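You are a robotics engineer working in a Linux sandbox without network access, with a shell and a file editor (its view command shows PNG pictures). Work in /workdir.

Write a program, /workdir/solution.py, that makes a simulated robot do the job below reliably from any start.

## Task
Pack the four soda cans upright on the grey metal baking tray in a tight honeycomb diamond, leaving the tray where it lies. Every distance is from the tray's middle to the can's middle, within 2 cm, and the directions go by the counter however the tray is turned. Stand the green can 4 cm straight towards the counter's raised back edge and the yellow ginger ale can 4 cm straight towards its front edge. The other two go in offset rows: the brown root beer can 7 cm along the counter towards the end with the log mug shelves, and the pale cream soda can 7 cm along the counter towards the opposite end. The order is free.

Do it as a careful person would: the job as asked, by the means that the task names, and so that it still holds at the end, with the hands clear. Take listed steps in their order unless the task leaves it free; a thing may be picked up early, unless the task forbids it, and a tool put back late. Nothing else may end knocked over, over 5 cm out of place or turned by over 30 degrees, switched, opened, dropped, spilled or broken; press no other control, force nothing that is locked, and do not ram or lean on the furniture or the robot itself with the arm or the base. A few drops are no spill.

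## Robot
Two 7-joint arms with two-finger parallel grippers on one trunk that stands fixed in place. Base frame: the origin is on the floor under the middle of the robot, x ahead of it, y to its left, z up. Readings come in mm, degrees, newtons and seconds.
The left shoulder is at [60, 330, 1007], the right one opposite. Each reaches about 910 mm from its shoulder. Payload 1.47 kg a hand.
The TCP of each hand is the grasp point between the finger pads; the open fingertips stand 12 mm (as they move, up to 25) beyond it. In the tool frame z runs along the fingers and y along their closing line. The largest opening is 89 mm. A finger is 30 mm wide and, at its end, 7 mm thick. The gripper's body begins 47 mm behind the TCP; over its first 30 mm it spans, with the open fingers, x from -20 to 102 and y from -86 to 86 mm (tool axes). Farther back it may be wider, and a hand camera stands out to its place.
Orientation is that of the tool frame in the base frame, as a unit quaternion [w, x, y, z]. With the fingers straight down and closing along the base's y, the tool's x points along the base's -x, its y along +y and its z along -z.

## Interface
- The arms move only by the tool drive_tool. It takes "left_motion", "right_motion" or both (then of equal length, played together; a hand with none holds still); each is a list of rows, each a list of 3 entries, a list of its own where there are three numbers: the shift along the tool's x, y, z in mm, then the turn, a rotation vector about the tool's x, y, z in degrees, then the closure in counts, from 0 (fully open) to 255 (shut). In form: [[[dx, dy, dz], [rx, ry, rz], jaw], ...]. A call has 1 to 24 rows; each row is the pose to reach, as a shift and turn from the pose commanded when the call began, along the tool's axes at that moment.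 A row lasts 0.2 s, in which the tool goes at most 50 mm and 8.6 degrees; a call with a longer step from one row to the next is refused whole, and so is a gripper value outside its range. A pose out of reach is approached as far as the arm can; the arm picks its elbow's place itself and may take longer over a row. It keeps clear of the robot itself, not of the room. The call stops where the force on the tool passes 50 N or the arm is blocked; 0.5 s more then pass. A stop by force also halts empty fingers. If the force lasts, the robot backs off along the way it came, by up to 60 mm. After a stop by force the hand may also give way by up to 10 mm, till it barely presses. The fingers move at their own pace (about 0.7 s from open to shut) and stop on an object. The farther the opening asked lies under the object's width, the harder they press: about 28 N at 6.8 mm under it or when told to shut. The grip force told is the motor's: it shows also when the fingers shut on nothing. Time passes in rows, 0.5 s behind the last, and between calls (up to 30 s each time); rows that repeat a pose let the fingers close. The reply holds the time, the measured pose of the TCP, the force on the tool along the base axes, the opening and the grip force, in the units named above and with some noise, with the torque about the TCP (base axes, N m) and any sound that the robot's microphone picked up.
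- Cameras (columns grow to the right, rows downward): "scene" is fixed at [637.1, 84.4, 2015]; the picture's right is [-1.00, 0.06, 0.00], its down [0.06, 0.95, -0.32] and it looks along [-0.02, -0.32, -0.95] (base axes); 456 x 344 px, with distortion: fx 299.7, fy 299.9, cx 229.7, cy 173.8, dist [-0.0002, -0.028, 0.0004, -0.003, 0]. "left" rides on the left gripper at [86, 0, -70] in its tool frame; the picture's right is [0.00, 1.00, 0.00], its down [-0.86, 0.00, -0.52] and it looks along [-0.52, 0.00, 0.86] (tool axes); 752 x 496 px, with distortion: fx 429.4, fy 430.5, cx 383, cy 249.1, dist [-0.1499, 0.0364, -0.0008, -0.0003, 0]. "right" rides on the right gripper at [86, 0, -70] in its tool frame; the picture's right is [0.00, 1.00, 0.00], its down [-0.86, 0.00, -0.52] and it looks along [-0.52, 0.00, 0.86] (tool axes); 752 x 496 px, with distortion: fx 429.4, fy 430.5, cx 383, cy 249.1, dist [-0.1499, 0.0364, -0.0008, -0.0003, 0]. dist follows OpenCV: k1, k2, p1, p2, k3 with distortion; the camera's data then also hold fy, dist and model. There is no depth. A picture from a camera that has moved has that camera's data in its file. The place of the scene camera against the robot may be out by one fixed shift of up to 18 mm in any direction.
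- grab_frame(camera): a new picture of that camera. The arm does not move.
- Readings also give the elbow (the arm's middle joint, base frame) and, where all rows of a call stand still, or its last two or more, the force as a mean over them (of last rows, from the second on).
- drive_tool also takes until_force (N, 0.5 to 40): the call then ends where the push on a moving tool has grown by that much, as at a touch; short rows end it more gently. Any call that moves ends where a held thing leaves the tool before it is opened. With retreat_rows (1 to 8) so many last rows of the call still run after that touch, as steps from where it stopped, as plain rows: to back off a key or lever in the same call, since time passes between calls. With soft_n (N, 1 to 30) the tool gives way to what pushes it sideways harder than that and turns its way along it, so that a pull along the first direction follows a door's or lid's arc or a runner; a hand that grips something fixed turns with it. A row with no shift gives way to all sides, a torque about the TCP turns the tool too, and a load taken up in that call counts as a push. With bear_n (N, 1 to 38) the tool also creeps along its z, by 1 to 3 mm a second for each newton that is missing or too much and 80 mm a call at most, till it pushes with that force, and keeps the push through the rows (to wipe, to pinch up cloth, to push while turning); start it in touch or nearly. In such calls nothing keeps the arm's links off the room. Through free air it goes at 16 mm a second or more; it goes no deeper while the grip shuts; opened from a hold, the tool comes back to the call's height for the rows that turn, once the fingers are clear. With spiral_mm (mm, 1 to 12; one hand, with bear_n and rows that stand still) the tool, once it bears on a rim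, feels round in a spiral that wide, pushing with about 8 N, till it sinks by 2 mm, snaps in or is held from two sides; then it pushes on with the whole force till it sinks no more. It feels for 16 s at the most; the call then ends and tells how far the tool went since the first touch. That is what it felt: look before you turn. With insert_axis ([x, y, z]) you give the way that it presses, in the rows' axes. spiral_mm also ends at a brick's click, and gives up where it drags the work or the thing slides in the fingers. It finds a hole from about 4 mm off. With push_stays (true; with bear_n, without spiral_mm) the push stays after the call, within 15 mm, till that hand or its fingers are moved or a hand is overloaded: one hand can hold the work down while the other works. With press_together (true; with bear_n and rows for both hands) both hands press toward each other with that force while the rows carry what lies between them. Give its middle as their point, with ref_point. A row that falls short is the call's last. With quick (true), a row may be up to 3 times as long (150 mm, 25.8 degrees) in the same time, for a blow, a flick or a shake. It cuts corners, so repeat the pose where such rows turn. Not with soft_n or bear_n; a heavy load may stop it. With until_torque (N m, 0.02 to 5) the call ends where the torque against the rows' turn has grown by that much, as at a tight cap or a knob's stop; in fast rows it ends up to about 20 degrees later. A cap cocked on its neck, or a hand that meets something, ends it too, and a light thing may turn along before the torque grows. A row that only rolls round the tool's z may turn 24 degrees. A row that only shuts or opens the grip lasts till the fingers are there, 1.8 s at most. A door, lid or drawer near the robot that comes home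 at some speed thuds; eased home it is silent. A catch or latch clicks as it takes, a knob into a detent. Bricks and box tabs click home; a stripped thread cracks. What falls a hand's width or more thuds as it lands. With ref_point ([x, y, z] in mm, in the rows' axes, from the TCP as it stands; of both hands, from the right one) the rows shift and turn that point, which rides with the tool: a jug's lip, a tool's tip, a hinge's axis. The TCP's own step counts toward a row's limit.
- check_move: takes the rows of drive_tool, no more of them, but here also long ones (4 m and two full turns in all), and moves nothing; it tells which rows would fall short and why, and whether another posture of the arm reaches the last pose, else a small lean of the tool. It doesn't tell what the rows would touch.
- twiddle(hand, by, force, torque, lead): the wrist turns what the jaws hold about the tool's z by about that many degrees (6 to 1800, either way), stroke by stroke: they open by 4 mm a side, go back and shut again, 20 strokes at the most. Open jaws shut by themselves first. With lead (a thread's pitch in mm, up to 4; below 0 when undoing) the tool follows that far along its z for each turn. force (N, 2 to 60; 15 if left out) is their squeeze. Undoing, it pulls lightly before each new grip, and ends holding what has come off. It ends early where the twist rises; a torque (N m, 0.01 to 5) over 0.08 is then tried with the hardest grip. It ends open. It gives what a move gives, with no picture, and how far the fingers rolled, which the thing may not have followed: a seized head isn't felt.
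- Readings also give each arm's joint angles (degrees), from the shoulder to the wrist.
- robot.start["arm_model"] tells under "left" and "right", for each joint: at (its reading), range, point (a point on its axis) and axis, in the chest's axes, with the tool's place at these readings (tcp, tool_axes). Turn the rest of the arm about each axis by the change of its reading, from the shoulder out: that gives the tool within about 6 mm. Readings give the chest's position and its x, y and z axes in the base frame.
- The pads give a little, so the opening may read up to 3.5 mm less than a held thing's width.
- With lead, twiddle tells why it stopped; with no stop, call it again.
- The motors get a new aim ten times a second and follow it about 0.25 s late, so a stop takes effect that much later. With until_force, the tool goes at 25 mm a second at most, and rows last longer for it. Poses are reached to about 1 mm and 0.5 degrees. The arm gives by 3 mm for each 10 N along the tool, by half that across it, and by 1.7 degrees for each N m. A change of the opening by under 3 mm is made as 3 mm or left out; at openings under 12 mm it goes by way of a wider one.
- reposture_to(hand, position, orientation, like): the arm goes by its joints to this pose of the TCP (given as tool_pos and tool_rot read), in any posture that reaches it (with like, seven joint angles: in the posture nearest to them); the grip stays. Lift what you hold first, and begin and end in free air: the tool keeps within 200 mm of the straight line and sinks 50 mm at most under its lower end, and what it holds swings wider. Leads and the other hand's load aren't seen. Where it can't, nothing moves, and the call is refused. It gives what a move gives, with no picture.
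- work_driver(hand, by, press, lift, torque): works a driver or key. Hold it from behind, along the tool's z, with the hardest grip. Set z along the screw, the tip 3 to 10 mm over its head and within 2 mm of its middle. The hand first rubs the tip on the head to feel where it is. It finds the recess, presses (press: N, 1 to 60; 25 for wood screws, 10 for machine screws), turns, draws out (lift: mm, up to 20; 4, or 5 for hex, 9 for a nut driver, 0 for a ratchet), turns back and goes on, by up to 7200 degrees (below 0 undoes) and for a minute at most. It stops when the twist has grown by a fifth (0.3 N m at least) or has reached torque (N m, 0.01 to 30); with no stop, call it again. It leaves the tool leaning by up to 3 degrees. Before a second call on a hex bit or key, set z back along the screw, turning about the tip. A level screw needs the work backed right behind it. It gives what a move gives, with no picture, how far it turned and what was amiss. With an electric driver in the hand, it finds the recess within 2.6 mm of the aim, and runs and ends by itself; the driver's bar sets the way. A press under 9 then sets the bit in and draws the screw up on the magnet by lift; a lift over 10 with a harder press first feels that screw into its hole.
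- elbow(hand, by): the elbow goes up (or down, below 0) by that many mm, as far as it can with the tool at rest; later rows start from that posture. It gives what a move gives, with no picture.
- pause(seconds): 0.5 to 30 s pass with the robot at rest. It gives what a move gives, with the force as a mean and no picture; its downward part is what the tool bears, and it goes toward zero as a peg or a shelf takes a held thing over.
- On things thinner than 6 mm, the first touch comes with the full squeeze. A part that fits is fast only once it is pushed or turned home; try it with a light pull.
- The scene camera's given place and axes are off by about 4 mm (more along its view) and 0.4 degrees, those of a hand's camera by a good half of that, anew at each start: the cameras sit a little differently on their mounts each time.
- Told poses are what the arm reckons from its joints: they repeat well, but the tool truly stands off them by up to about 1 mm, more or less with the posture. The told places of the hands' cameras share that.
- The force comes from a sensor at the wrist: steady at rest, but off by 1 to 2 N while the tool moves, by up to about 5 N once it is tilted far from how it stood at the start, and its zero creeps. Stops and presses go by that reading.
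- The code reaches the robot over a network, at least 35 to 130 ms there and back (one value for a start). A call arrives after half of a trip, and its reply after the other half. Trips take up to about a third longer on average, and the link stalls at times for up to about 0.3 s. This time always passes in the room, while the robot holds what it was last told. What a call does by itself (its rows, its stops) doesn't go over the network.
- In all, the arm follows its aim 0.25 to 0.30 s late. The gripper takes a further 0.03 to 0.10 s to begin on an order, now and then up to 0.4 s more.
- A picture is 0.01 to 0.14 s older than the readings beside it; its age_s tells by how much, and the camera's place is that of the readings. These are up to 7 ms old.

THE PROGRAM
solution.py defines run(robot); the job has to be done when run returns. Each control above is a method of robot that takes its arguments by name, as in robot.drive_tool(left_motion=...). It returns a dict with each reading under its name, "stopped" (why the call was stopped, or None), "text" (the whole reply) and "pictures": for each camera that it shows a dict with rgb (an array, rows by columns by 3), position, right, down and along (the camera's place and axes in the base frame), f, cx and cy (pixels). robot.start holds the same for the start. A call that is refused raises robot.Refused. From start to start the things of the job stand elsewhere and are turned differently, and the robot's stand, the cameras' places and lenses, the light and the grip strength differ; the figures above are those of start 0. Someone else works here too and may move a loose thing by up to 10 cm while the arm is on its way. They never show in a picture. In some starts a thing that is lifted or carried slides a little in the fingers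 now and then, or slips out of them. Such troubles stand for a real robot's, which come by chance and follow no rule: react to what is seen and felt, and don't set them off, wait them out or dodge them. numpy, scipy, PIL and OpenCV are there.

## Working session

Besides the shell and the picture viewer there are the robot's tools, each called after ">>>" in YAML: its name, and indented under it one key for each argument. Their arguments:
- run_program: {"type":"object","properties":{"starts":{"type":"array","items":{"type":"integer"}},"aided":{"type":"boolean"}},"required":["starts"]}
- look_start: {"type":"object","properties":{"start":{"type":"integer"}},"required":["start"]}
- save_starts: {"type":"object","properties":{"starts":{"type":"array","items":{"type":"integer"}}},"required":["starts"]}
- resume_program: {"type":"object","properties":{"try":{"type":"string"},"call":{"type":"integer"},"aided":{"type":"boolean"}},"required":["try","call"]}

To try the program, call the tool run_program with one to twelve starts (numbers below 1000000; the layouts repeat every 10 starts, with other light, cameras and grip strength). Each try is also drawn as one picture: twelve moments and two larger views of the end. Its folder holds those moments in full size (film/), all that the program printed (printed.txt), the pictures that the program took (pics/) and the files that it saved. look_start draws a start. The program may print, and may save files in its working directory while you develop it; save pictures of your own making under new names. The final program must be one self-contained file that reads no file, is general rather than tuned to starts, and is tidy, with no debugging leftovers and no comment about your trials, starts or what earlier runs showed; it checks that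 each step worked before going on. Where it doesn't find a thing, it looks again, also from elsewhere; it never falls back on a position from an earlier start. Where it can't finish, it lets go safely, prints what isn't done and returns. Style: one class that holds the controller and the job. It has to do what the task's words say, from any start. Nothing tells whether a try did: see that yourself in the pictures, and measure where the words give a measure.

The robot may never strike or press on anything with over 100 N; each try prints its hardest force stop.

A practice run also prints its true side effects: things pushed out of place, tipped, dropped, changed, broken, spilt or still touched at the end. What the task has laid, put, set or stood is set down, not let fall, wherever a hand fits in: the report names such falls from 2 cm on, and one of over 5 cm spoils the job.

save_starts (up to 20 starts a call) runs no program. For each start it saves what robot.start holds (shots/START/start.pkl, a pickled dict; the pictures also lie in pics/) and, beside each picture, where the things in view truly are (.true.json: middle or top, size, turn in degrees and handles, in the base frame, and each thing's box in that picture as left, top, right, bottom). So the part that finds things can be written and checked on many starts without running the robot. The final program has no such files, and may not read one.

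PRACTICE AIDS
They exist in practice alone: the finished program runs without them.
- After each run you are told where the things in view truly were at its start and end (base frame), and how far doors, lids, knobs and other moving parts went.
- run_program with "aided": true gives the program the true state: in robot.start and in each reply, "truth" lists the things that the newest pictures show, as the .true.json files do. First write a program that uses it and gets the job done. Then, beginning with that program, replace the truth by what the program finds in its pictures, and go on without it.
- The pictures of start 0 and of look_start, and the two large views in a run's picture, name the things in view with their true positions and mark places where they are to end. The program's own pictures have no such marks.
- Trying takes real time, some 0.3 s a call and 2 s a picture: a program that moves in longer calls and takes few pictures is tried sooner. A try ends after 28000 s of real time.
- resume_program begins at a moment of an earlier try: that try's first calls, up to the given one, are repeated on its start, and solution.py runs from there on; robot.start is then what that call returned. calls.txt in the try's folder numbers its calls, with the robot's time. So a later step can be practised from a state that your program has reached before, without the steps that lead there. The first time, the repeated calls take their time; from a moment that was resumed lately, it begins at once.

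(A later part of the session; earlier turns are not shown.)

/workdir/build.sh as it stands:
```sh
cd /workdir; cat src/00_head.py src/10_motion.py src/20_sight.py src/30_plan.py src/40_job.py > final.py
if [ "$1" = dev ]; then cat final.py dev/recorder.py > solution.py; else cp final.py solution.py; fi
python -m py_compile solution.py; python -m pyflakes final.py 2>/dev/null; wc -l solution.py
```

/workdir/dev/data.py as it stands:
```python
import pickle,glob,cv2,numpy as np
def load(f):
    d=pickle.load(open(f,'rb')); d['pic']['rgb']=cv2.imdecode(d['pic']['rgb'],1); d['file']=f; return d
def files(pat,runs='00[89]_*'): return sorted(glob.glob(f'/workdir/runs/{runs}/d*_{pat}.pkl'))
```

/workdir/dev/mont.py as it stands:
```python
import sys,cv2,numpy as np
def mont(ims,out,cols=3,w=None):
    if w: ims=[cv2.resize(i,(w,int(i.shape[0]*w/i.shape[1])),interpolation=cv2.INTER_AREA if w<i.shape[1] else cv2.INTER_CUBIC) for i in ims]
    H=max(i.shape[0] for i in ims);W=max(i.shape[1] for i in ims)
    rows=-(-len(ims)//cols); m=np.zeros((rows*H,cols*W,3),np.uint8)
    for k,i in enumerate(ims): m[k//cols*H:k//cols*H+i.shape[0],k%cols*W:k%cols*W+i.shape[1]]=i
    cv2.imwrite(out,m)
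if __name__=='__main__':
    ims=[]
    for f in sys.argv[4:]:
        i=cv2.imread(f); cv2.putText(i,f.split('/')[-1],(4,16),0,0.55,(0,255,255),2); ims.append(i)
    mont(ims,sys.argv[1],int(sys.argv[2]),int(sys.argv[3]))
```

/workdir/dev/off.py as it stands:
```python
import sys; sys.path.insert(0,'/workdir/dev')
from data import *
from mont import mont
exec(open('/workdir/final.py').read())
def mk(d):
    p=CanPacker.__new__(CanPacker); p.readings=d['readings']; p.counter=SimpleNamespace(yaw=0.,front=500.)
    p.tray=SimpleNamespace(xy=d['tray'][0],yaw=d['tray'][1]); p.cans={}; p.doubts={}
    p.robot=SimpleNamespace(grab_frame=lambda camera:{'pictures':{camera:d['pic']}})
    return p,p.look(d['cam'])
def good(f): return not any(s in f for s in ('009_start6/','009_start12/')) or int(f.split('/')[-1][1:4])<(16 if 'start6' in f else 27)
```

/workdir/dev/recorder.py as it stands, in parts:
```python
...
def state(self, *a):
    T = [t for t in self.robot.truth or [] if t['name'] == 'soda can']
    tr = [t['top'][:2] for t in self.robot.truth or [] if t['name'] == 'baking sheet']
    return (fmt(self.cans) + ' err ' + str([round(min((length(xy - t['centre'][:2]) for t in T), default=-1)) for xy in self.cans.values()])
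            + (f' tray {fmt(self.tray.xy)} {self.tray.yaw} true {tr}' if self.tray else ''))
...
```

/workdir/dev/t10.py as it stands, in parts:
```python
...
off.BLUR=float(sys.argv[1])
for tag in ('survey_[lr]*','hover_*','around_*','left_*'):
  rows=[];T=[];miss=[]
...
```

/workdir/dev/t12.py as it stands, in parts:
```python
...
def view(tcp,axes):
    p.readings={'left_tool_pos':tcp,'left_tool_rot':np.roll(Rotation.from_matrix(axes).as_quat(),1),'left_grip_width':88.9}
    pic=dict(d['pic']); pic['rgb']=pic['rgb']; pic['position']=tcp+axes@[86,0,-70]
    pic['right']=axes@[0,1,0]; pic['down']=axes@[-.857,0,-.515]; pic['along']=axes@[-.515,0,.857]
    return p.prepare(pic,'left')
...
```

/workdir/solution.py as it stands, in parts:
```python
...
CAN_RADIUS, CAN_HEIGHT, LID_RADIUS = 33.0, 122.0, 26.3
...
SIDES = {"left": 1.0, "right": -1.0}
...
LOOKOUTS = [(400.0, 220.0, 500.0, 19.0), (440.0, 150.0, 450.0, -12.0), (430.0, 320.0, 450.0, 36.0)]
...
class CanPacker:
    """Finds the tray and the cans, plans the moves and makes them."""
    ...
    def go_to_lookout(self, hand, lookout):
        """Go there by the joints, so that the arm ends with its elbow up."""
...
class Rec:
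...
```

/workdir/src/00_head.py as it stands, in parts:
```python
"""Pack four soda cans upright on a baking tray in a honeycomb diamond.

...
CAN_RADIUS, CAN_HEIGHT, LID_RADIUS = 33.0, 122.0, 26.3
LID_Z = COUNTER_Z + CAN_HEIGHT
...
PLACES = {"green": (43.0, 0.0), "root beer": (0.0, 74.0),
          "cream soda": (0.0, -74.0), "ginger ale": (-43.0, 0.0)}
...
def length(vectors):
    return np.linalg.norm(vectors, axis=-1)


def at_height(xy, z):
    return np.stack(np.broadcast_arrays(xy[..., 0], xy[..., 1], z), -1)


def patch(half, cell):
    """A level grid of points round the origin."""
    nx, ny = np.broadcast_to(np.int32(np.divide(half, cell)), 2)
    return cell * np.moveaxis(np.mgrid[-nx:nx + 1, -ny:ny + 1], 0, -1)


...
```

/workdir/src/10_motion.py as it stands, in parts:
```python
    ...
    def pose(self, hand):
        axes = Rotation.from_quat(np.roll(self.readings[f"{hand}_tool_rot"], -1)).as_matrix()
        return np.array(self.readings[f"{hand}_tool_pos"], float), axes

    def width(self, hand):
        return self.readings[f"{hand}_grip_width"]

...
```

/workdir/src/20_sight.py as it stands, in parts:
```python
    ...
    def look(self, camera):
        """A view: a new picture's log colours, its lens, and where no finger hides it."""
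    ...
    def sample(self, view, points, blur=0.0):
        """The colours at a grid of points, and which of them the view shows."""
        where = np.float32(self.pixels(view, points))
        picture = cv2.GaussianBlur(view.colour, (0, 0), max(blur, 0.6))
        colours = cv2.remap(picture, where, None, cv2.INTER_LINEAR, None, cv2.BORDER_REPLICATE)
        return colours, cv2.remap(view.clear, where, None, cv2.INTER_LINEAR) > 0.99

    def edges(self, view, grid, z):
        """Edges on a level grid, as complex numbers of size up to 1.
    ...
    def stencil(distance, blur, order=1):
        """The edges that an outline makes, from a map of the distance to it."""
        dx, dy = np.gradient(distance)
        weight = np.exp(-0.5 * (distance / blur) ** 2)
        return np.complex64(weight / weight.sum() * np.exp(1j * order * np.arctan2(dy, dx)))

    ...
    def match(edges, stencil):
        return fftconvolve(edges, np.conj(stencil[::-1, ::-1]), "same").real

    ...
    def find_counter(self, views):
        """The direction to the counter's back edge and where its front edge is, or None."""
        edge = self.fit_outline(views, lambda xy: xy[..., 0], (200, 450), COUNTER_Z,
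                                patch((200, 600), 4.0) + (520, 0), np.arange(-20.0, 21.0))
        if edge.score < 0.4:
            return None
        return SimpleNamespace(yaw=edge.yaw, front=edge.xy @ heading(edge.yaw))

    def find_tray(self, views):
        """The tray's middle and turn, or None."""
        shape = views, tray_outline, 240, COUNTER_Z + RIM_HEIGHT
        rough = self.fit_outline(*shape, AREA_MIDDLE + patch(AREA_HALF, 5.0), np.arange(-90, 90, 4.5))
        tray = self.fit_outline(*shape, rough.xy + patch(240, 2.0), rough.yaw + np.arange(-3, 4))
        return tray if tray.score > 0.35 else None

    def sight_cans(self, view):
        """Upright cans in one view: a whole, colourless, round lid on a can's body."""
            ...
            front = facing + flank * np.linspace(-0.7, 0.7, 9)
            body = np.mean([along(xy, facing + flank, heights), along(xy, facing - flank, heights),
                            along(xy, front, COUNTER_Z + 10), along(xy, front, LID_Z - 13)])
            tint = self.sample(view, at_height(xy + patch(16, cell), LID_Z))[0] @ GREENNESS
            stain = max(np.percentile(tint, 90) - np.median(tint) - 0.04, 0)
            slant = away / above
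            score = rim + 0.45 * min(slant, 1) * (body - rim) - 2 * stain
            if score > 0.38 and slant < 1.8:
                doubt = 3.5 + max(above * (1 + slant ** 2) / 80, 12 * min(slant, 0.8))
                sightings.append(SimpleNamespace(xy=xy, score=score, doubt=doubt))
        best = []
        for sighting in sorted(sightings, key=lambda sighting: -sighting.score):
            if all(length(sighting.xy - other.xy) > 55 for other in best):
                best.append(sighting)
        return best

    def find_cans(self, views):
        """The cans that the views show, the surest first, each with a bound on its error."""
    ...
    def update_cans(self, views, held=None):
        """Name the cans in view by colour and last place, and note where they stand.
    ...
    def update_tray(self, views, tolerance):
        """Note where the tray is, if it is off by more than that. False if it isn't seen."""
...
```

```bash
cd /workdir; grep -v -e update_cans -e glance runs/011_start0/log.txt | cut -c1-260 | grep -v 'lid_shift \[-\?[01].0, -\?[01].0, -\?[02].0\]'; echo; grep -v -e update_cans -e glance runs/011_start6/log.txt | cut -c1-260 | grep -v 'lid_shift \[-\?[01].0, -\?[01].0, -\?[02].0\]'
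```

```text
5 9 survey [] {ging:[721.0, 152.0] gree:[719.0, -414.0] root:[597.0, -416.0] crea:[600.0, 158.0]} err [1, 6, 6, 7] tray [818.0, -137.0] 0.0 true [[819.0, -131.0]] namespace(yaw=np.float64(0.0), front=np.float64(500.0))
10 24 lid_shift [2.0, 0.0, 4.0] 88.9
11 26 take True green right (50, 21) [718.0, -406.0, -32.0] [861.0, -137.0, 16.0] [-35.7, 17.4, 36.7, 104.2, -53.3, 36.1, 66.1]
40 drive_tool STOP stopped in row 15 (right hand): the force on the tool changed by as much as was asked; the
41 58 carry 20 20
45 64 shift_can None {ging:[722.0, 154.0] gree:[856.0, -142.0] root:[597.0, -416.0] crea:[600.0, 158.0]} err [3, 10, 6, 7] tray [818.0, -137.0] 0.0 true [[819.0, -131.0]]
48 68 survey [] {ging:[722.0, 154.0] gree:[856.0, -142.0] root:[597.0, -416.0] crea:[602.0, 158.0]} err [3, 10, 6, 7] tray [818.0, -137.0] 0.0 true [[819.0, -131.0]] namespace(yaw=np.float64(0.0), front=np.float64(500.0))
54 81 take True root beer right (40, 40) [598.0, -412.0, -8.0] [818.0, -63.0, -16.0] [1.3, -6.5, -5.2, 145.4, 22.7, -9.4, -20.1]
83 drive_tool STOP stopped in row 15 (right hand): the force on the tool changed by as much as was asked; the
84 115 carry 25 25
88 121 shift_can None {ging:[722.0, 154.0] gree:[856.0, -142.0] root:[818.0, -66.0] crea:[602.0, 158.0]} err [3, 10, 4, 7] tray [818.0, -137.0] 0.0 true [[819.0, -131.0]]
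91 124 survey [] {ging:[722.0, 154.0] gree:[856.0, -142.0] root:[818.0, -66.0] crea:[602.0, 158.0]} err [3, 10, 4, 7] tray [818.0, -137.0] 0.0 true [[819.0, -131.0]] namespace(yaw=np.float64(0.0), front=np.float64(500.0))
97 138 take True cream soda right (40, 40) [602.0, 162.0, 40.0] [818.0, -211.0, 24.0] [18.7, 28.1, 22.8, 99.2, -55.3, 7.1, 46.3]
135 drive_tool STOP stopped in row 16 (right hand): the force on the tool changed by as much as was asked; the
136 178 carry 27 27
140 185 shift_can None {ging:[722.0, 154.0] gree:[856.0, -142.0] root:[818.0, -66.0] crea:[822.0, -214.0]} err [3, 10, 4, 4] tray [818.0, -137.0] 0.0 true [[819.0, -131.0]]
143 188 survey [] {ging:[722.0, 154.0] gree:[856.0, -142.0] root:[818.0, -66.0] crea:[822.0, -214.0]} err [3, 10, 4, 4] tray [818.0, -137.0] 0.0 true [[819.0, -131.0]] namespace(yaw=np.float64(0.0), front=np.float64(500.0))
149 202 take True ginger ale right (40, 40) [720.0, 150.0, 32.0] [775.0, -137.0, 8.0] [18.4, 44.8, 24.2, 73.9, -49.5, 18.2, 37.5]
184 drive_tool STOP stopped in row 15 (right hand): the force on the tool changed by as much as was asked; the
185 236 carry 22 22
189 243 shift_can None {ging:[774.0, -138.0] gree:[856.0, -142.0] root:[818.0, -66.0] crea:[822.0, -214.0]} err [2, 10, 4, 4] tray [818.0, -137.0] 0.0 true [[819.0, -131.0]]
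192 245 survey [] {ging:[774.0, -138.0] gree:[856.0, -142.0] root:[818.0, -66.0] crea:[822.0, -214.0]} err [2, 10, 4, 4] tray [818.0, -137.0] 0.0 true [[819.0, -131.0]] namespace(yaw=np.float64(0.0), front=np.float64(500.0))

5 7 survey [] {gree:[720.0, -260.0] ging:[720.0, 300.0] root:[604.0, -250.0] crea:[606.0, 306.0]} err [1, 1, 4, 1] tray [810.0, 27.0] 0.0 true [[812.0, 28.0]] namespace(yaw=np.float64(0.0), front=np.float64(500.0))
11 22 take True green right (55, 21) [720.0, -262.0, 24.0] [786.0, -93.0, 16.0] [35.8, 17.4, -35.9, 103.3, 39.8, 34.6, -47.5]
20 30 lid_shift [0.0, 0.0, 4.0] 65.2
23 33 lid_shift [0.0, 0.0, 4.0] 65.2
26 35 lid_shift [0.0, 0.0, 4.0] 65.2
29 38 lid_shift [0.0, 0.0, 4.0] 65.2
31 drive_tool STOP stopped in row 14 (right hand): the force on the tool changed by as much as was asked; the
32 43 lid_shift [0.0, 0.0, 4.0] 65.2
32 43 carry 12 12
36 50 shift_can None {gree:[786.0, -92.0] ging:[720.0, 300.0] root:[604.0, -250.0] crea:[606.0, 306.0]} err [1, 1, 4, 1] tray [810.0, 27.0] 0.0 true [[812.0, 28.0]]
39 52 survey [] {gree:[786.0, -92.0] ging:[720.0, 300.0] root:[606.0, -248.0] crea:[606.0, 306.0]} err [1, 1, 2, 1] tray [810.0, 27.0] 0.0 true [[812.0, 28.0]] namespace(yaw=np.float64(0.0), front=np.float64(500.0))
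45 64 take True green left (40, 40) [786.0, -92.0, -32.0] [853.0, 27.0, -24.0] [21.9, 47.9, 11.7, 67.4, -14.3, 15.6, 5.8]
48 66 lid_shift [2.0, 0.0, 48.0] 65.2
50 drive_tool STOP stopped in row 4 (left hand): the force on the tool changed by as much as was asked; the c
51 69 lid_shift [2.0, 0.0, 48.0] 65.2
51 69 carry 0 8
55 74 shift_can None {gree:[786.0, -100.0] ging:[720.0, 300.0] root:[606.0, -248.0] crea:[606.0, 306.0]} err [3, 1, 1, 1] tray [810.0, 27.0] 0.0 true [[812.0, 28.0]]
58 76 survey [] {gree:[786.0, -100.0] ging:[720.0, 300.0] root:[606.0, -248.0] crea:[606.0, 306.0]} err [3, 1, 1, 1] tray [810.0, 27.0] 0.0 true [[812.0, 28.0]] namespace(yaw=np.float64(0.0), front=np.float64(500.0))
64 89 take True green left (40, 40) [784.0, -100.0, -32.0] [853.0, 27.0, -24.0] [20.8, 49.1, 14.6, 65.7, -20.2, 17.0, 10.1]
78 drive_tool STOP stopped in row 17 (left hand): the force on the tool changed by as much as was asked; the 
79 105 carry 9 9
83 111 shift_can None {gree:[852.0, 26.0] ging:[720.0, 300.0] root:[606.0, -248.0] crea:[606.0, 306.0]} err [2, 1, 1, 1] tray [810.0, 27.0] 0.0 true [[812.0, 28.0]]
86 113 survey [] {gree:[852.0, 26.0] ging:[720.0, 300.0] root:[606.0, -248.0] crea:[606.0, 306.0]} err [2, 1, 1, 1] tray [810.0, 27.0] 0.0 true [[812.0, 28.0]] namespace(yaw=np.float64(0.0), front=np.float64(500.0))
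92 126 take True root beer left (40, 40) [606.0, -250.0, -48.0] [810.0, 101.0, -16.0] [30.0, 39.3, 19.4, 82.9, -32.3, 10.6, 20.6]
127 drive_tool STOP stopped in row 15 (left hand): the force on the tool changed by as much as was asked; the 
128 160 carry 25 25
132 166 shift_can None {gree:[852.0, 26.0] ging:[720.0, 300.0] root:[810.0, 98.0] crea:[606.0, 306.0]} err [2, 1, 2, 1] tray [810.0, 27.0] 0.0 true [[812.0, 28.0]]
135 168 survey [] {gree:[852.0, 26.0] ging:[720.0, 300.0] root:[810.0, 98.0] crea:[606.0, 306.0]} err [2, 1, 2, 1] tray [810.0, 27.0] 0.0 true [[812.0, 28.0]] namespace(yaw=np.float64(0.0), front=np.float64(500.0))
141 180 take True cream soda right (40, 40) [608.0, 306.0, 48.0] [810.0, -47.0, 24.0] [41.7, 47.9, 11.0, 66.8, -21.7, 16.9, 15.3]
176 drive_tool STOP stopped in row 15 (right hand): the force on the tool changed by as much as was asked; the
177 212 carry 26 26
181 218 shift_can None {gree:[852.0, 26.0] ging:[718.0, 300.0] root:[810.0, 98.0] crea:[812.0, -46.0]} err [2, 2, 2, 2] tray [810.0, 27.0] 0.0 true [[812.0, 28.0]]
184 221 survey [] {gree:[852.0, 26.0] ging:[718.0, 300.0] root:[810.0, 98.0] crea:[812.0, -46.0]} err [2, 2, 2, 2] tray [810.0, 27.0] 0.0 true [[812.0, 28.0]] namespace(yaw=np.float64(0.0), front=np.float64(500.0))
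190 232 take True ginger ale left (40, 40) [720.0, 300.0, 0.0] [767.0, 27.0, 0.0] [0.8, 13.5, -3.0, 119.1, -36.9, -3.2, 36.1]
225 drive_tool STOP stopped in row 15 (left hand): the force on the tool changed by as much as was asked; the 
226 261 carry 21 21
230 266 shift_can None {gree:[852.0, 26.0] ging:[766.0, 24.0] root:[810.0, 98.0] crea:[812.0, -46.0]} err [2, 2, 2, 2] tray [810.0, 27.0] 0.0 true [[812.0, 28.0]]
233 268 survey [] {gree:[852.0, 26.0] ging:[766.0, 24.0] root:[810.0, 98.0] crea:[812.0, -46.0]} err [2, 2, 2, 2] tray [810.0, 27.0] 0.0 true [[812.0, 28.0]] namespace(yaw=np.float64(0.0), front=np.float64(500.0))
```

View /workdir/runs/011_start6/film.png

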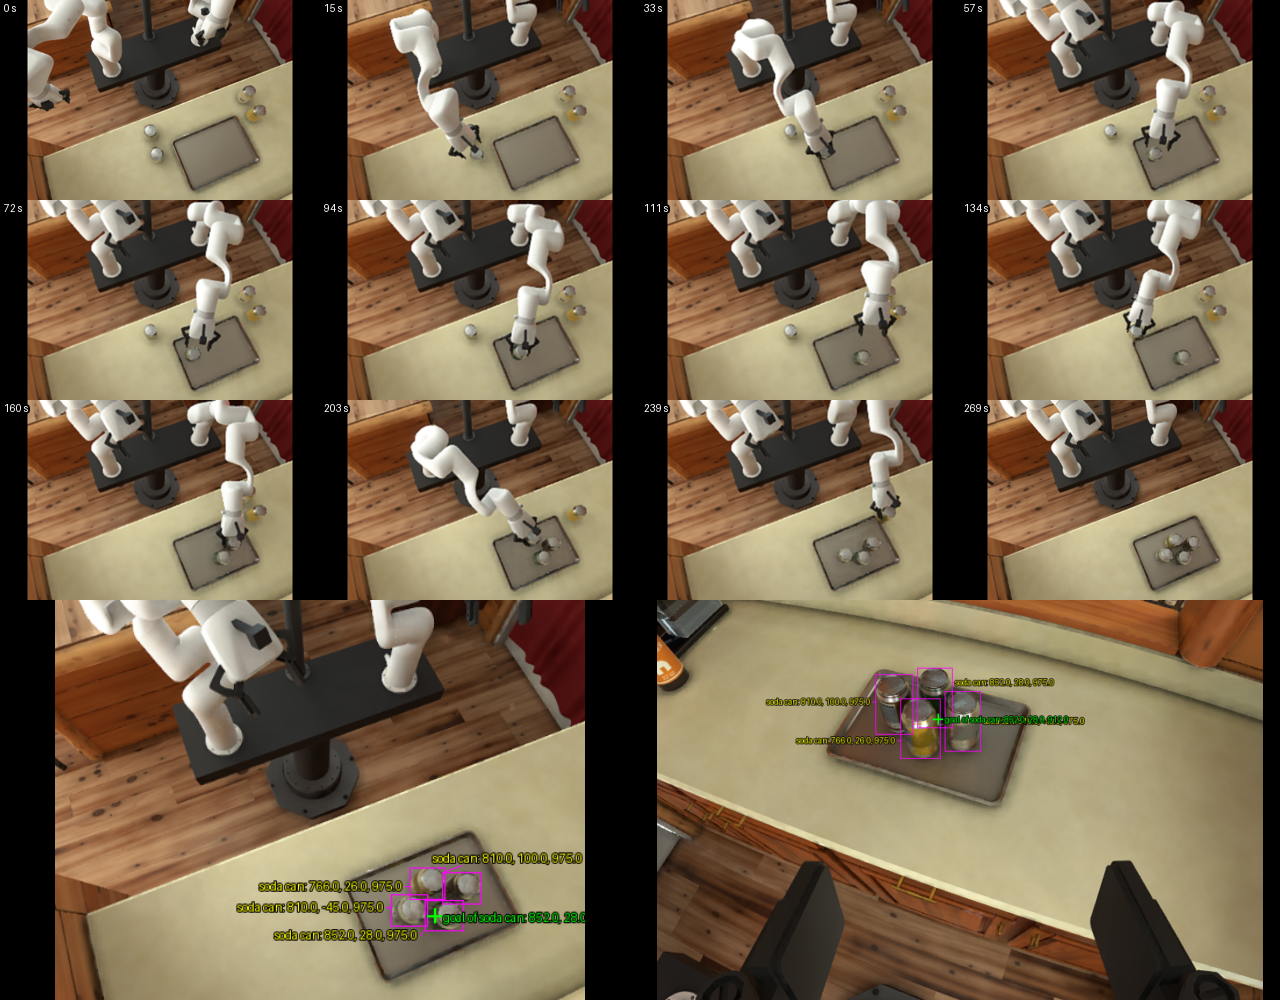

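```bash
cd /workdir/dev; cat > rec.py <<'E'
from off import *
def records(run):
    out=[]
    with open(f'/workdir/runs/{run}/rec.pkl','rb') as f:
        while True:
            try: out.append(pickle.load(f))
            except EOFError: return out
def at(R,n):
    """packer + view + truth for call n (a grab_frame)"""
    rd=next(r[2] for r in R[:n][::-1] if isinstance(r[2],dict) and 'left_tool_pos' in r[2])
    cam=R[n][1]['camera']; pic=dict(R[n][2]['pictures'][cam]); pic['rgb']=cv2.imdecode(pic['rgb'],1)
    T=R[n][2].get('truth',[]); tr=[t for t in T if t['name']=='baking sheet']
    d=dict(pic=pic,cam=cam,readings=rd,tray=(np.array(tr[0]['top'][:2]) if tr else np.zeros(2),0.),C=np.array([t['centre'] for t in T if t['name']=='soda can']).reshape(-1,3))
    return (*mk(d),d)
def crop(p,v,xy,marks=(),rings=(),half=70):
    g=xy+patch(half,half/150); c,sh=p.sample(v,at_height(g,LID_Z+2))
    im=np.uint8(np.clip((np.exp(c)-20)*1.3,0,255)*(.4+.6*sh[...,None]))
    for r in rings: im[abs(length(g-r)-LID_RADIUS)<.25]=(0,255,255)
    for m in marks: im[length(g-m[:2])<1.2]=(255,0,0)
    return np.ascontiguousarray(im[::-1,::-1,::-1])
E
python - <<'E'
from rec import *
R=records('011_start0'); ims=[]
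for n in (44,87,139,188):
    p,v,d=at(R,n); S=p.sight_cans(v)
    print([(s.xy,round(float(s.score),2),round(s.doubt)) for s in S],v.eye)
    ims.append(crop(p,v,np.array([830,-136.]),d['C'],[s.xy for s in S],110))
mont(ims,'/tmp/a.png',4,450)
E
```

```text
[(array([ 856., -142.]), 0.66, 5)] [ 851.7 -139.1 1189.7]
[(array([818., -66.]), 0.75, 6), (array([ 858., -134.]), 0.48, 11)] [ 790.1  -54.7 1191.6]
[(array([ 822., -214.]), 0.74, 6), (array([ 864., -140.]), 0.63, 12), (array([818., -62.]), 0.6, 13)] [ 791.2 -221.6 1191. ]
[(array([ 774., -138.]), 0.72, 6), (array([814., -64.]), 0.6, 11), (array([ 866., -140.]), 0.59, 13)] [ 745.7 -140.2 1190.8]
```

View /tmp/a.png

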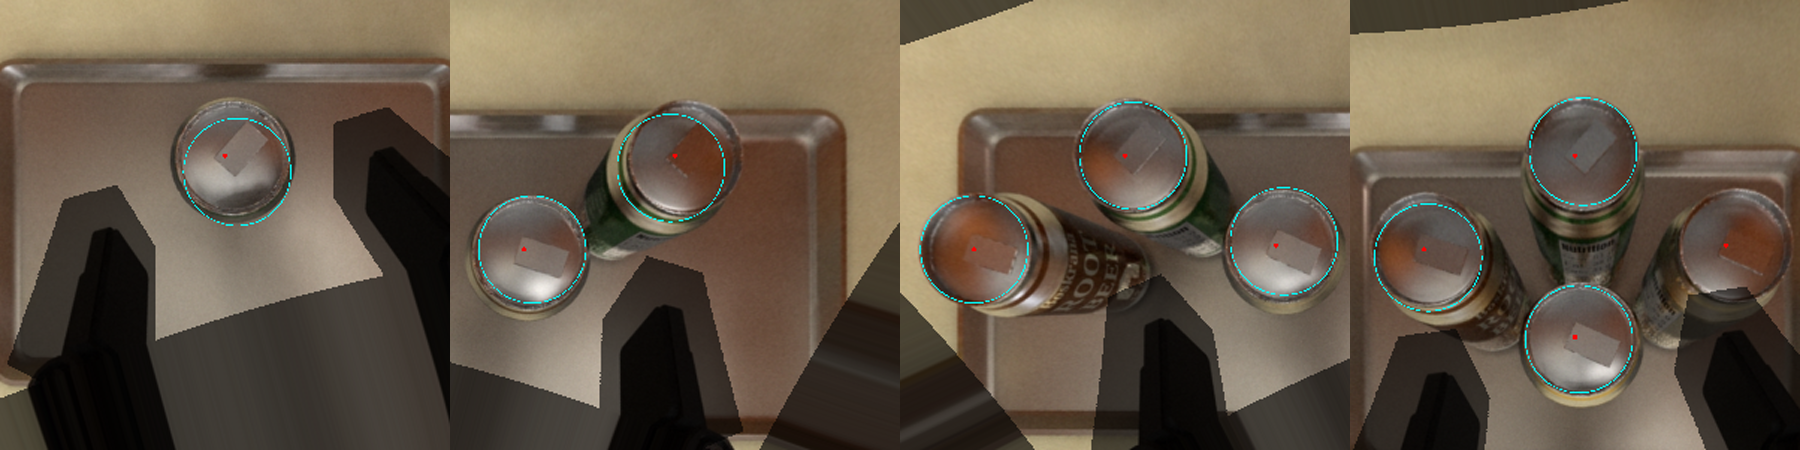

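```bash
cd /workdir/dev; cat > t13.py <<'E'
from rec import *
items=[]
for f in filter(good,files('hover_*')+files('left_*')+files('survey_[lr]*')[::4]):
    d=load(f); p,v=mk(d)
    for s in p.sight_cans(v):
        n=min(d['cans'],key=lambda n:length(d['cans'][n]-s.xy))
        if length(d['cans'][n]-s.xy)<20: items.append((p,v,s,d['cans'][n],d['z'][n][0]+61,f.split('/')[-2]+d['cam'],'survey' in f))
for run in ('011_start0','011_start6'):
  R=records(run)
  for n,r in enumerate(R):
    if r[0]=='grab_frame' and r[1]['camera']!='scene':
        p,v,d=at(R,n); h=d['cam']
        if p.width(h)>70 and 1060<p.pose(h)[0][2]<1150:
            for s in p.sight_cans(v):
                c=d['C'][length(d['C'][:,:2]-s.xy).argmin()]; items.append((p,v,s,c[:2],c[2]+61,run[1:].replace('11','009').replace('009_start0','008_start0')+h,False))
def refine(p,v,xy,z,cell,circles,blur):
    g=xy+patch(48,cell); r=length(patch(36,cell))
    S=sum(w*p.match(p.edges(v,g,z-dz).lines,p.stencil(r-rad,blur,2)) for rad,dz,w in circles)
    S[length(g-xy)>13]=-1
    return g[np.unravel_index(S.argmax(),S.shape)]
near=np.array([length(v.eye[:2]-s.xy)/(v.eye[2]-LID_Z)<.35 and not sv for p,v,s,*_,sv in items]); sv=np.array([i[-1] for i in items]); key=np.array([i[5] for i in items])
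def rep(name,X):
    E=np.array(X)-[i[3] for i in items]
    B=np.array([np.median(E[(key==k)&near],0) if ((key==k)&near).any() else (0,0) for k in key])
    print(name,*[f'{nm} {np.percentile(length(e[m]),[50,90,100]).round(1)}' for nm,e,m in (('near',E,near),('near-bias',E-B,near),('obl',E,~near&~sv),('survey',E,sv))])
print(near.sum(),(~near&~sv).sum(),sv.sum())
rep('coarse',[i[2].xy for i in items])
for cell,circles,blur,true_z in [(1.,[(26.3,0,1)],.8,0),(1.,[(26.3,0,1),(33,13,1)],.8,0),(1.,[(26.3,0,1),(33,13,1)],1.2,0),(1.,[(26.3,0,1),(33,13,1)],1.2,1),(1.,[(26.8,0,1),(32.5,13,1)],1.2,0),(1.,[(26.3,0,1),(33,17,1)],1.2,0),(1.,[(26.3,0,1),(33,20,1)],1.2,0),(.6,[(26.3,0,1),(33,15,1)],1.,0)]:
    rep(f'{cell} {circles} {blur} {true_z}\n    ',[refine(p,v,s.xy,z if true_z else LID_Z+2,cell,circles,blur) for p,v,s,xy,z,*_ in items])
E
python t13.py
```

```text
116 90 98
coarse near [ 2.2  4.1 10. ] near-bias [1.4 2.5 8.5] obl [ 2.8  4.5 12.2] survey [ 3.6  8.1 14.9]
1.0 [(26.3, 0, 1)] 0.8 0
     near [2.2 4.1 9.2] near-bias [1.1 3.  7.6] obl [2.8 5.  6.4] survey [ 4.1  8.5 13.5]
1.0 [(26.3, 0, 1), (33, 13, 1)] 0.8 0
     near [2.2 3.6 5.1] near-bias [1.  2.1 4.1] obl [2.2 4.1 5.8] survey [ 3.2  6.8 10.3]
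1.0 [(26.3, 0, 1), (33, 13, 1)] 1.2 0
     near [2.2 3.6 4.5] near-bias [1.  2.1 3.6] obl [2.2 4.1 6.7] survey [ 3.2  7.2 10.8]
1.0 [(26.3, 0, 1), (33, 13, 1)] 1.2 1
     near [2.2 3.6 5. ] near-bias [1.  2.1 5. ] obl [2.2 3.6 5. ] survey [ 3.6  6.7 13. ]
1.0 [(26.8, 0, 1), (32.5, 13, 1)] 1.2 0
     near [2.2 3.6 5.1] near-bias [1.  1.9 3.6] obl [2.2 4.1 6.3] survey [ 3.6  7.2 10.8]
1.0 [(26.3, 0, 1), (33, 17, 1)] 1.2 0
     near [2.2 3.6 5.1] near-bias [1.  2.1 5. ] obl [2.2 4.1 5.8] survey [ 3.2  7.9 11.7]
1.0 [(26.3, 0, 1), (33, 20, 1)] 1.2 0
     near [2.2 3.6 5. ] near-bias [1. 2. 5.] obl [2.2 4.1 6.7] survey [ 4.1  8.2 13.5]
0.6 [(26.3, 0, 1), (33, 15, 1)] 1.0 0
     near [2.1 3.7 5.6] near-bias [0.7 1.8 5.3] obl [2.1 3.8 5.6] survey [ 3.3  7.8 10.8]
```

```bash
cd /workdir && python - <<'E'
s=open('src/20_sight.py').read()
s=s.replace('''                doubt = 3.5 + max(above * (1 + slant ** 2) / 80, 12 * min(slant, 0.8))
''','''                doubt = 3.5 + above * (1 + slant ** 2) / 80
''')
s=s.replace('''                best.append(sighting)
        return best
''','''                sighting.xy = self.centre_can(view, sighting.xy)
                best.append(sighting)
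        return best

    def centre_can(self, view, xy):
        """The spot near xy where both the lid's rim and the shoulder fit best."""
        around, distance = patch(48, 1.0), length(patch(36, 1.0))
        score = sum(self.match(self.edges(view, xy + around, z).lines,
                               self.stencil(distance - radius, 1.2, order=2))
                    for radius, z in ((LID_RADIUS, LID_Z + 2), (CAN_RADIUS, LID_Z - 11)))
        near = length(around) < 13
        return xy + around[near][score[near].argmax()]
''')
open('src/20_sight.py','w').write(s)
E
sh build.sh dev; cat >> solution.py <<'E'
def run(robot):
    p = CanPacker(Rec(robot))
    p.update_tray([p.look('scene')], 0)
    for lookout in LOOKOUTS:
        for hand in SIDES:
            p.go_to_lookout(hand, lookout); print(lookout, hand, p.pose(hand)[0], p.readings[hand + '_joint angles'], file=p.robot.log)
        for hand in SIDES: p.look(hand)
E
```

```text
843 solution.py
```

>>> run_program:
  starts: [20,21,22,23,24,25,26,27,28,29,31,39]
  aided: true

```text
start 20: the program ran to its end; ended at 17 s after 13 calls; force stops 0; side effects: none; picture: runs/012_start20/film.png
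truly, at the start (base frame, mm): soda can middle [720.0, -408.0, 971.0], turned 0.0 degrees; baking sheet top [819.0, -131.0, 914.0], turned 90.0 degrees; soda can middle [720.0, 152.0, 971.0], turned 0.0 degrees; soda can middle [599.0, -410.0, 971.0], turned -9.0 degrees; soda can middle [602.0, 165.0, 971.0], turned -8.0 degrees
truly, at the end (base frame, mm): soda can middle [720.0, -408.0, 971.0], turned 0.0 degrees; baking sheet top [819.0, -131.0, 914.0], turned 90.0 degrees; soda can middle [720.0, 152.0, 971.0], turned 0.0 degrees; soda can middle [599.0, -410.0, 971.0], turned -9.0 degrees; soda can middle [602.0, 165.0, 971.0], turned -8.0 degrees

start 21: the program ran to its end; ended at 16 s after 13 calls; force stops 0; side effects: none; picture: runs/012_start21/film.png
truly, at the start (base frame, mm): soda can middle [720.0, -183.0, 971.0], turned 0.0 degrees; baking sheet top [871.0, 119.0, 914.0], turned 90.0 degrees; soda can middle [720.0, 377.0, 971.0], turned 0.0 degrees; soda can middle [598.0, -209.0, 971.0], turned 8.0 degrees; soda can middle [613.0, 381.0, 971.0], turned -84.0 degrees
truly, at the end (base frame, mm): soda can middle [720.0, -183.0, 971.0], turned 0.0 degrees; baking sheet top [871.0, 119.0, 914.0], turned 90.0 degrees; soda can middle [720.0, 377.0, 971.0], turned 0.0 degrees; soda can middle [598.0, -209.0, 971.0], turned 8.0 degrees; soda can middle [613.0, 381.0, 971.0], turned -84.0 degrees

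start 22: the program ran to its end; ended at 17 s after 13 calls; force stops 0; side effects: none; picture: runs/012_start22/film.png
truly, at the start (base frame, mm): soda can middle [701.0, -272.0, 971.0], turned -82.0 degrees; baking sheet top [786.0, -10.0, 914.0], turned 90.0 degrees; soda can middle [709.0, 280.0, 971.0], turned 0.0 degrees; soda can middle [579.0, -270.0, 971.0], turned 0.0 degrees; soda can middle [579.0, 270.0, 971.0], turned 0.0 degrees
truly, at the end (base frame, mm): soda can middle [701.0, -272.0, 971.0], turned -82.0 degrees; baking sheet top [786.0, -10.0, 914.0], turned 90.0 degrees; soda can middle [709.0, 280.0, 971.0], turned 0.0 degrees; soda can middle [579.0, -270.0, 971.0], turned 0.0 degrees; soda can middle [579.0, 270.0, 971.0], turned 0.0 degrees

start 23: the program ran to its end; ended at 18 s after 13 calls; force stops 0; side effects: none; picture: runs/012_start23/film.png
truly, at the start (base frame, mm): soda can middle [720.0, -456.0, 971.0], turned 0.0 degrees; baking sheet top [795.0, -195.0, 914.0], turned 90.0 degrees; soda can middle [720.0, 104.0, 971.0], turned 0.0 degrees; soda can middle [600.0, -469.0, 971.0], turned -178.0 degrees; soda can middle [627.0, 99.0, 971.0], turned 176.0 degrees
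truly, at the end (base frame, mm): soda can middle [720.0, -456.0, 971.0], turned 0.0 degrees; baking sheet top [795.0, -195.0, 914.0], turned 90.0 degrees; soda can middle [720.0, 104.0, 971.0], turned 0.0 degrees; soda can middle [600.0, -469.0, 971.0], turned -178.0 degrees; soda can middle [627.0, 99.0, 971.0], turned 176.0 degrees

start 24: the program ran to its end; ended at 16 s after 13 calls; force stops 0; side effects: none; picture: runs/012_start24/film.png
truly, at the start (base frame, mm): soda can middle [720.0, -245.0, 971.0], turned 0.0 degrees; baking sheet top [762.0, 23.0, 914.0], turned 90.0 degrees; soda can middle [720.0, 315.0, 971.0], turned 0.0 degrees; soda can middle [590.0, -235.0, 971.0], turned 0.0 degrees; soda can middle [580.0, 296.0, 971.0], turned -97.0 degrees
truly, at the end (base frame, mm): soda can middle [720.0, -245.0, 971.0], turned 0.0 degrees; baking sheet top [762.0, 23.0, 914.0], turned 90.0 degrees; soda can middle [720.0, 315.0, 971.0], turned 0.0 degrees; soda can middle [590.0, -235.0, 971.0], turned 0.0 degrees; soda can middle [580.0, 296.0, 971.0], turned -97.0 degrees

start 25: the program ran to its end; ended at 17 s after 13 calls; force stops 0; side effects: none; picture: runs/012_start25/film.png
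truly, at the start (base frame, mm): soda can middle [720.0, -255.0, 971.0], turned 0.0 degrees; baking sheet top [763.0, 26.0, 914.0], turned 90.0 degrees; soda can middle [731.0, 294.0, 971.0], turned -95.0 degrees; soda can middle [590.0, -245.0, 971.0], turned 0.0 degrees; soda can middle [595.0, 310.0, 971.0], turned -2.0 degrees
truly, at the end (base frame, mm): soda can middle [720.0, -255.0, 971.0], turned 0.0 degrees; baking sheet top [763.0, 26.0, 914.0], turned 90.0 degrees; soda can middle [731.0, 294.0, 971.0], turned -95.0 degrees; soda can middle [590.0, -245.0, 971.0], turned 0.0 degrees; soda can middle [595.0, 310.0, 971.0], turned -2.0 degrees

start 26: the program ran to its end; ended at 17 s after 13 calls; force stops 0; side effects: none; picture: runs/012_start26/film.png
truly, at the start (base frame, mm): soda can middle [720.0, -259.0, 971.0], turned 0.0 degrees; baking sheet top [812.0, 28.0, 914.0], turned 90.0 degrees; soda can middle [720.0, 301.0, 971.0], turned 0.0 degrees; soda can middle [607.0, -247.0, 971.0], turned 9.0 degrees; soda can middle [607.0, 306.0, 971.0], turned -99.0 degrees
truly, at the end (base frame, mm): soda can middle [720.0, -259.0, 971.0], turned 0.0 degrees; baking sheet top [812.0, 28.0, 914.0], turned 90.0 degrees; soda can middle [720.0, 301.0, 971.0], turned 0.0 degrees; soda can middle [607.0, -247.0, 971.0], turned 9.0 degrees; soda can middle [607.0, 306.0, 971.0], turned -99.0 degrees

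start 27: the program ran to its end; ended at 17 s after 13 calls; force stops 0; side effects: none; picture: runs/012_start27/film.png
truly, at the start (base frame, mm): soda can middle [720.0, -459.0, 971.0], turned 0.0 degrees; baking sheet top [730.0, -175.0, 914.0], turned 90.0 degrees; soda can middle [720.0, 101.0, 971.0], turned 0.0 degrees; soda can middle [591.0, -485.0, 971.0], turned 92.0 degrees; soda can middle [590.0, 91.0, 971.0], turned 0.0 degrees
truly, at the end (base frame, mm): soda can middle [720.0, -459.0, 971.0], turned 0.0 degrees; baking sheet top [730.0, -175.0, 914.0], turned 90.0 degrees; soda can middle [720.0, 101.0, 971.0], turned 0.0 degrees; soda can middle [591.0, -485.0, 971.0], turned 92.0 degrees; soda can middle [590.0, 91.0, 971.0], turned 0.0 degrees

start 28: the program ran to its end; ended at 16 s after 13 calls; force stops 0; side effects: none; picture: runs/012_start28/film.png
truly, at the start (base frame, mm): soda can middle [720.0, -242.0, 971.0], turned 0.0 degrees; baking sheet top [801.0, 54.0, 914.0], turned 90.0 degrees; soda can middle [709.0, 302.0, 971.0], turned -172.0 degrees; soda can middle [590.0, -232.0, 971.0], turned 0.0 degrees; soda can middle [590.0, 308.0, 971.0], turned 0.0 degrees
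truly, at the end (base frame, mm): soda can middle [720.0, -242.0, 971.0], turned 0.0 degrees; baking sheet top [801.0, 54.0, 914.0], turned 90.0 degrees; soda can middle [709.0, 302.0, 971.0], turned -172.0 degrees; soda can middle [590.0, -232.0, 971.0], turned 0.0 degrees; soda can middle [590.0, 308.0, 971.0], turned 0.0 degrees

start 29: the program ran to its end; ended at 18 s after 13 calls; force stops 0; side effects: none; picture: runs/012_start29/film.png
truly, at the start (base frame, mm): soda can middle [720.0, -497.0, 971.0], turned 0.0 degrees; baking sheet top [762.0, -223.0, 914.0], turned 90.0 degrees; soda can middle [698.0, 41.0, 971.0], turned 82.0 degrees; soda can middle [590.0, -487.0, 971.0], turned 0.0 degrees; soda can middle [590.0, 53.0, 971.0], turned 0.0 degrees
truly, at the end (base frame, mm): soda can middle [720.0, -497.0, 971.0], turned 0.0 degrees; baking sheet top [762.0, -223.0, 914.0], turned 90.0 degrees; soda can middle [698.0, 41.0, 971.0], turned 82.0 degrees; soda can middle [590.0, -487.0, 971.0], turned 0.0 degrees; soda can middle [590.0, 53.0, 971.0], turned 0.0 degrees

start 31: the program ran to its end; ended at 15 s after 13 calls; force stops 0; side effects: none; picture: runs/012_start31/film.png
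truly, at the start (base frame, mm): soda can middle [720.0, -183.0, 971.0], turned 0.0 degrees; baking sheet top [871.0, 119.0, 914.0], turned 90.0 degrees; soda can middle [720.0, 377.0, 971.0], turned 0.0 degrees; soda can middle [598.0, -209.0, 971.0], turned 8.0 degrees; soda can middle [613.0, 381.0, 971.0], turned -84.0 degrees
truly, at the end (base frame, mm): soda can middle [720.0, -183.0, 971.0], turned 0.0 degrees; baking sheet top [871.0, 119.0, 914.0], turned 90.0 degrees; soda can middle [720.0, 377.0, 971.0], turned 0.0 degrees; soda can middle [598.0, -209.0, 971.0], turned 8.0 degrees; soda can middle [613.0, 381.0, 971.0], turned -84.0 degrees

start 39: the program ran to its end; ended at 20 s after 13 calls; force stops 0; side effects: none; picture: runs/012_start39/film.png
truly, at the start (base frame, mm): soda can middle [720.0, -497.0, 971.0], turned 0.0 degrees; baking sheet top [762.0, -223.0, 914.0], turned 90.0 degrees; soda can middle [698.0, 41.0, 971.0], turned 82.0 degrees; soda can middle [590.0, -487.0, 971.0], turned 0.0 degrees; soda can middle [590.0, 53.0, 971.0], turned 0.0 degrees
truly, at the end (base frame, mm): soda can middle [720.0, -497.0, 971.0], turned 0.0 degrees; baking sheet top [762.0, -223.0, 914.0], turned 90.0 degrees; soda can middle [698.0, 41.0, 971.0], turned 82.0 degrees; soda can middle [590.0, -487.0, 971.0], turned 0.0 degrees; soda can middle [590.0, 53.0, 971.0], turned 0.0 degrees
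```

```bash
cd /workdir/dev; cat ../runs/012_start29/log.txt ../runs/012_start21/log.txt | cut -c1-150; grep -l -e STOP -e REFUSED ../runs/012*/log.txt; cat > t14.py <<'E'
from rec import *
import os
ims=[];TE=[];TS=[]
for run in sorted(os.path.basename(r) for r in glob.glob('/workdir/runs/012_*')):
    R=records(run); G=[n for n,r in enumerate(R) if r[0]=='grab_frame']
    V=[at(R,n) for n in G[1:]]; d=at(R,G[0])[2]; C=d['C'][:,:2]; tr=d['tray'][0]
    s=sorted(C,key=lambda c:c[1]); a,b=sorted(s[:2],key=lambda p:-p[0]),sorted(s[2:],key=lambda p:-p[0]); T={'green':a[0],'root beer':a[1],'cream soda':b[1],'ginger ale':b[0]}
    p=V[0][0]; views=[v[1] for v in V]
    seen=p.update_cans(views[:2]); t=p.find_tray(views[:2]); ts=[p.find_tray([v]) for v in views[:2]]; c=p.find_counter(views[:2])
    TE.append(t.xy-tr); TS.append((ts[0].xy+ts[1].xy)/2-tr)
    print(run[4:],[(round(float(seen[n]),2),round(length(p.cans[n]-T[n]))) if n in seen else None for n in PLACES],'tray',t.xy-tr,[(x.xy-tr).tolist() for x in ts],round(t.score,2),c.yaw,round(c.front),'per view',[''.join(str(min(9,int(s.score*10))) if length(C-s.xy).min()<20 else 'X' for s in p.sight_cans(v)) for v in views],[round(k.score,2) for k in p.find_cans(views)[4:]])
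    if run[-2:] in('21','29'): ims+=[v[2]['pic']['rgb'][...,::-1] for v in V]
print(np.std(TE,0),np.mean(TE,0),np.std(TS,0),np.mean(TS,0))
mont(ims,'/tmp/a.png',4,450)
E
python t14.py | sed 's/np.float..//g'
```

```text
(400.0, 220.0, 500.0, 19.0) left [ 399.7   11.7 1409.9] [26.7, -24.1, 18.5, 92.6, -19.4, 58.5, 30.2]
(400.0, 220.0, 500.0, 19.0) right [ 399.7 -427.3 1410.3] [-10.5, -37.2, -15.4, 99.1, 29.7, 73.6, -42.7]
(440.0, 150.0, 450.0, -12.0) left [ 439.9  -57.9 1360.5] [82.6, 7.5, -17.2, 65.4, -53.9, 89.4, 69.1]
(440.0, 150.0, 450.0, -12.0) right [ 439.6 -358.  1359.9] [0.7, -44.9, 0.2, 117.2, -13.7, 51.4, 15.8]
(430.0, 320.0, 450.0, 36.0) left [ 429.7  111.2 1359.6] [27.7, -37.1, 0.1, 113.8, 9.7, 45.9, -11.1]
(430.0, 320.0, 450.0, 36.0) right [ 430.2 -520.  1360.1] [-5.4, -17.4, -39.1, 86.6, 45.9, 92.4, -72.0]
(400.0, 220.0, 500.0, 19.0) left [ 400.2  323.2 1409.6] [-1.3, -43.9, -5.7, 105.8, 20.3, 65.2, -26.0]
(400.0, 220.0, 500.0, 19.0) right [ 399.8 -117.  1410.1] [26.5, -36.2, 7.1, 102.8, -10.7, 57.1, 16.8]
(440.0, 150.0, 450.0, -12.0) left [ 440.   252.3 1359.7] [5.7, -41.4, 10.9, 113.5, -21.5, 56.3, 32.8]
(440.0, 150.0, 450.0, -12.0) right [ 440.3  -47.3 1360. ] [10.2, -17.5, 36.8, 89.2, -39.2, 74.5, 60.7]
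(430.0, 320.0, 450.0, 36.0) left [ 430.   423.2 1360.3] [7.9, -34.6, -29.1, 101.5, 31.4, 75.4, -56.5]
(430.0, 320.0, 450.0, 36.0) right [ 429.7 -217.  1359.7] [18.6, -42.5, -7.1, 114.9, 20.3, 54.3, -28.7]
start20 [(0.39, 2), (0.21, 3), (0.95, 2), (0.79, 2)] tray [-1.  1.] [[1.0, 6.0], [-4.0, -2.0]] 1.02 0.0 500 per view ['8876X', '8775', '76XX', '66', '8776', '7766'] [(0.86)]
start21 [(0.46, 7), (0.36, 8), (0.95, 4), (0.84, 4)] tray [-4.  4.] [[-3.0, 3.0], [-6.0, 4.0]] 1.13 0.0 512 per view ['8766', '7666', '76X', '76', '8876', '7666'] []
start22 [(0.72, 1), (0.4, 1), (0.94, 1), (0.81, 1)] tray [0. 0.] [[0.0, 0.0], [2.0, 0.0]] 1.17 0.0 548 per view ['7776X', '7766', '77XX', '66', '7777', '7766'] [(0.8)]
start23 [(0.49, 3), (0.54, 2), (0.95, 3), (0.83, 4)] tray [3. 2.] [[0.0, 0.0], [5.0, 2.0]] 1.14 0.0 504 per view ['7766', '7665', '76X', '65', '7766X', '8766'] [(0.87)]
start24 [(0.45, 6), (0.31, 6), (0.94, 3), (0.79, 4)] tray [-6.  2.] [[-4.0, 2.0], [-7.0, 2.0]] 1.23 0.0 496 per view ['8776', '8766', '76X', '77', '8777', '7766'] []
start25 [(0.41, 4), (0.28, 4), (0.94, 3), (0.85, 4)] tray [0. 4.] [[0.0, 6.0], [-2.0, 4.0]] 1.21 0.0 500 per view ['7776', '8777', '76', '77', '8776', '8777'] []
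start26 [(0.41, 3), (0.3, 2), (0.95, 3), (0.78, 4)] tray [-4.  0.] [[-4.0, 2.0], [-4.0, -1.0]] 1.15 0.0 500 per view ['8776', '7766', '76X', '76', '7776', '7666'] []
start27 [(0.43, 2), (0.56, 6), (0.94, 1), (0.73, 2)] tray [0. 0.] [[-4.0, 3.0], [3.0, -2.0]] 1.09 0.0 500 per view ['8876X', '7664', '76X', '76', '8777X', '8766'] [(0.79)]
start28 [(0.41, 6), (0.31, 5), (0.94, 2), (0.65, 3)] tray [-3.  4.] [[-4.0, 4.0], [-3.0, 4.0]] 1.14 0.0 500 per view ['8776', '7666', '76', '877', '8776', '7766'] []
start29 [(0.48, 7), (0.34, 6), (0.94, 1), (0.36, 1)] tray [0. 3.] [[-2.0, 1.0], [1.0, 5.0]] 1.17 0.0 504 per view ['7776', '7665', '76', '865', '7776', '8755'] []
start31 [(0.42, 3), (0.34, 8), (0.95, 5), (0.82, 5)] tray [2. 4.] [[4.0, 6.0], [-1.0, 3.0]] 1.07 1.0 515 per view ['8865', '777', '75', '876', '8876', '7776'] []
start39 [(0.45, 2), (0.34, 3), (0.94, 3), (0.34, 3)] tray [-1. -2.] [[-2.0, -2.0], [1.0, -2.0]] 1.16 0.0 500 per view ['7766', '7665', '76', '65', '7776', '7655'] []
[2.51108653 1.95078332] [-1.16666667  1.83333333] [2.40767004 2.        ] [-1.375  2.   ]
```

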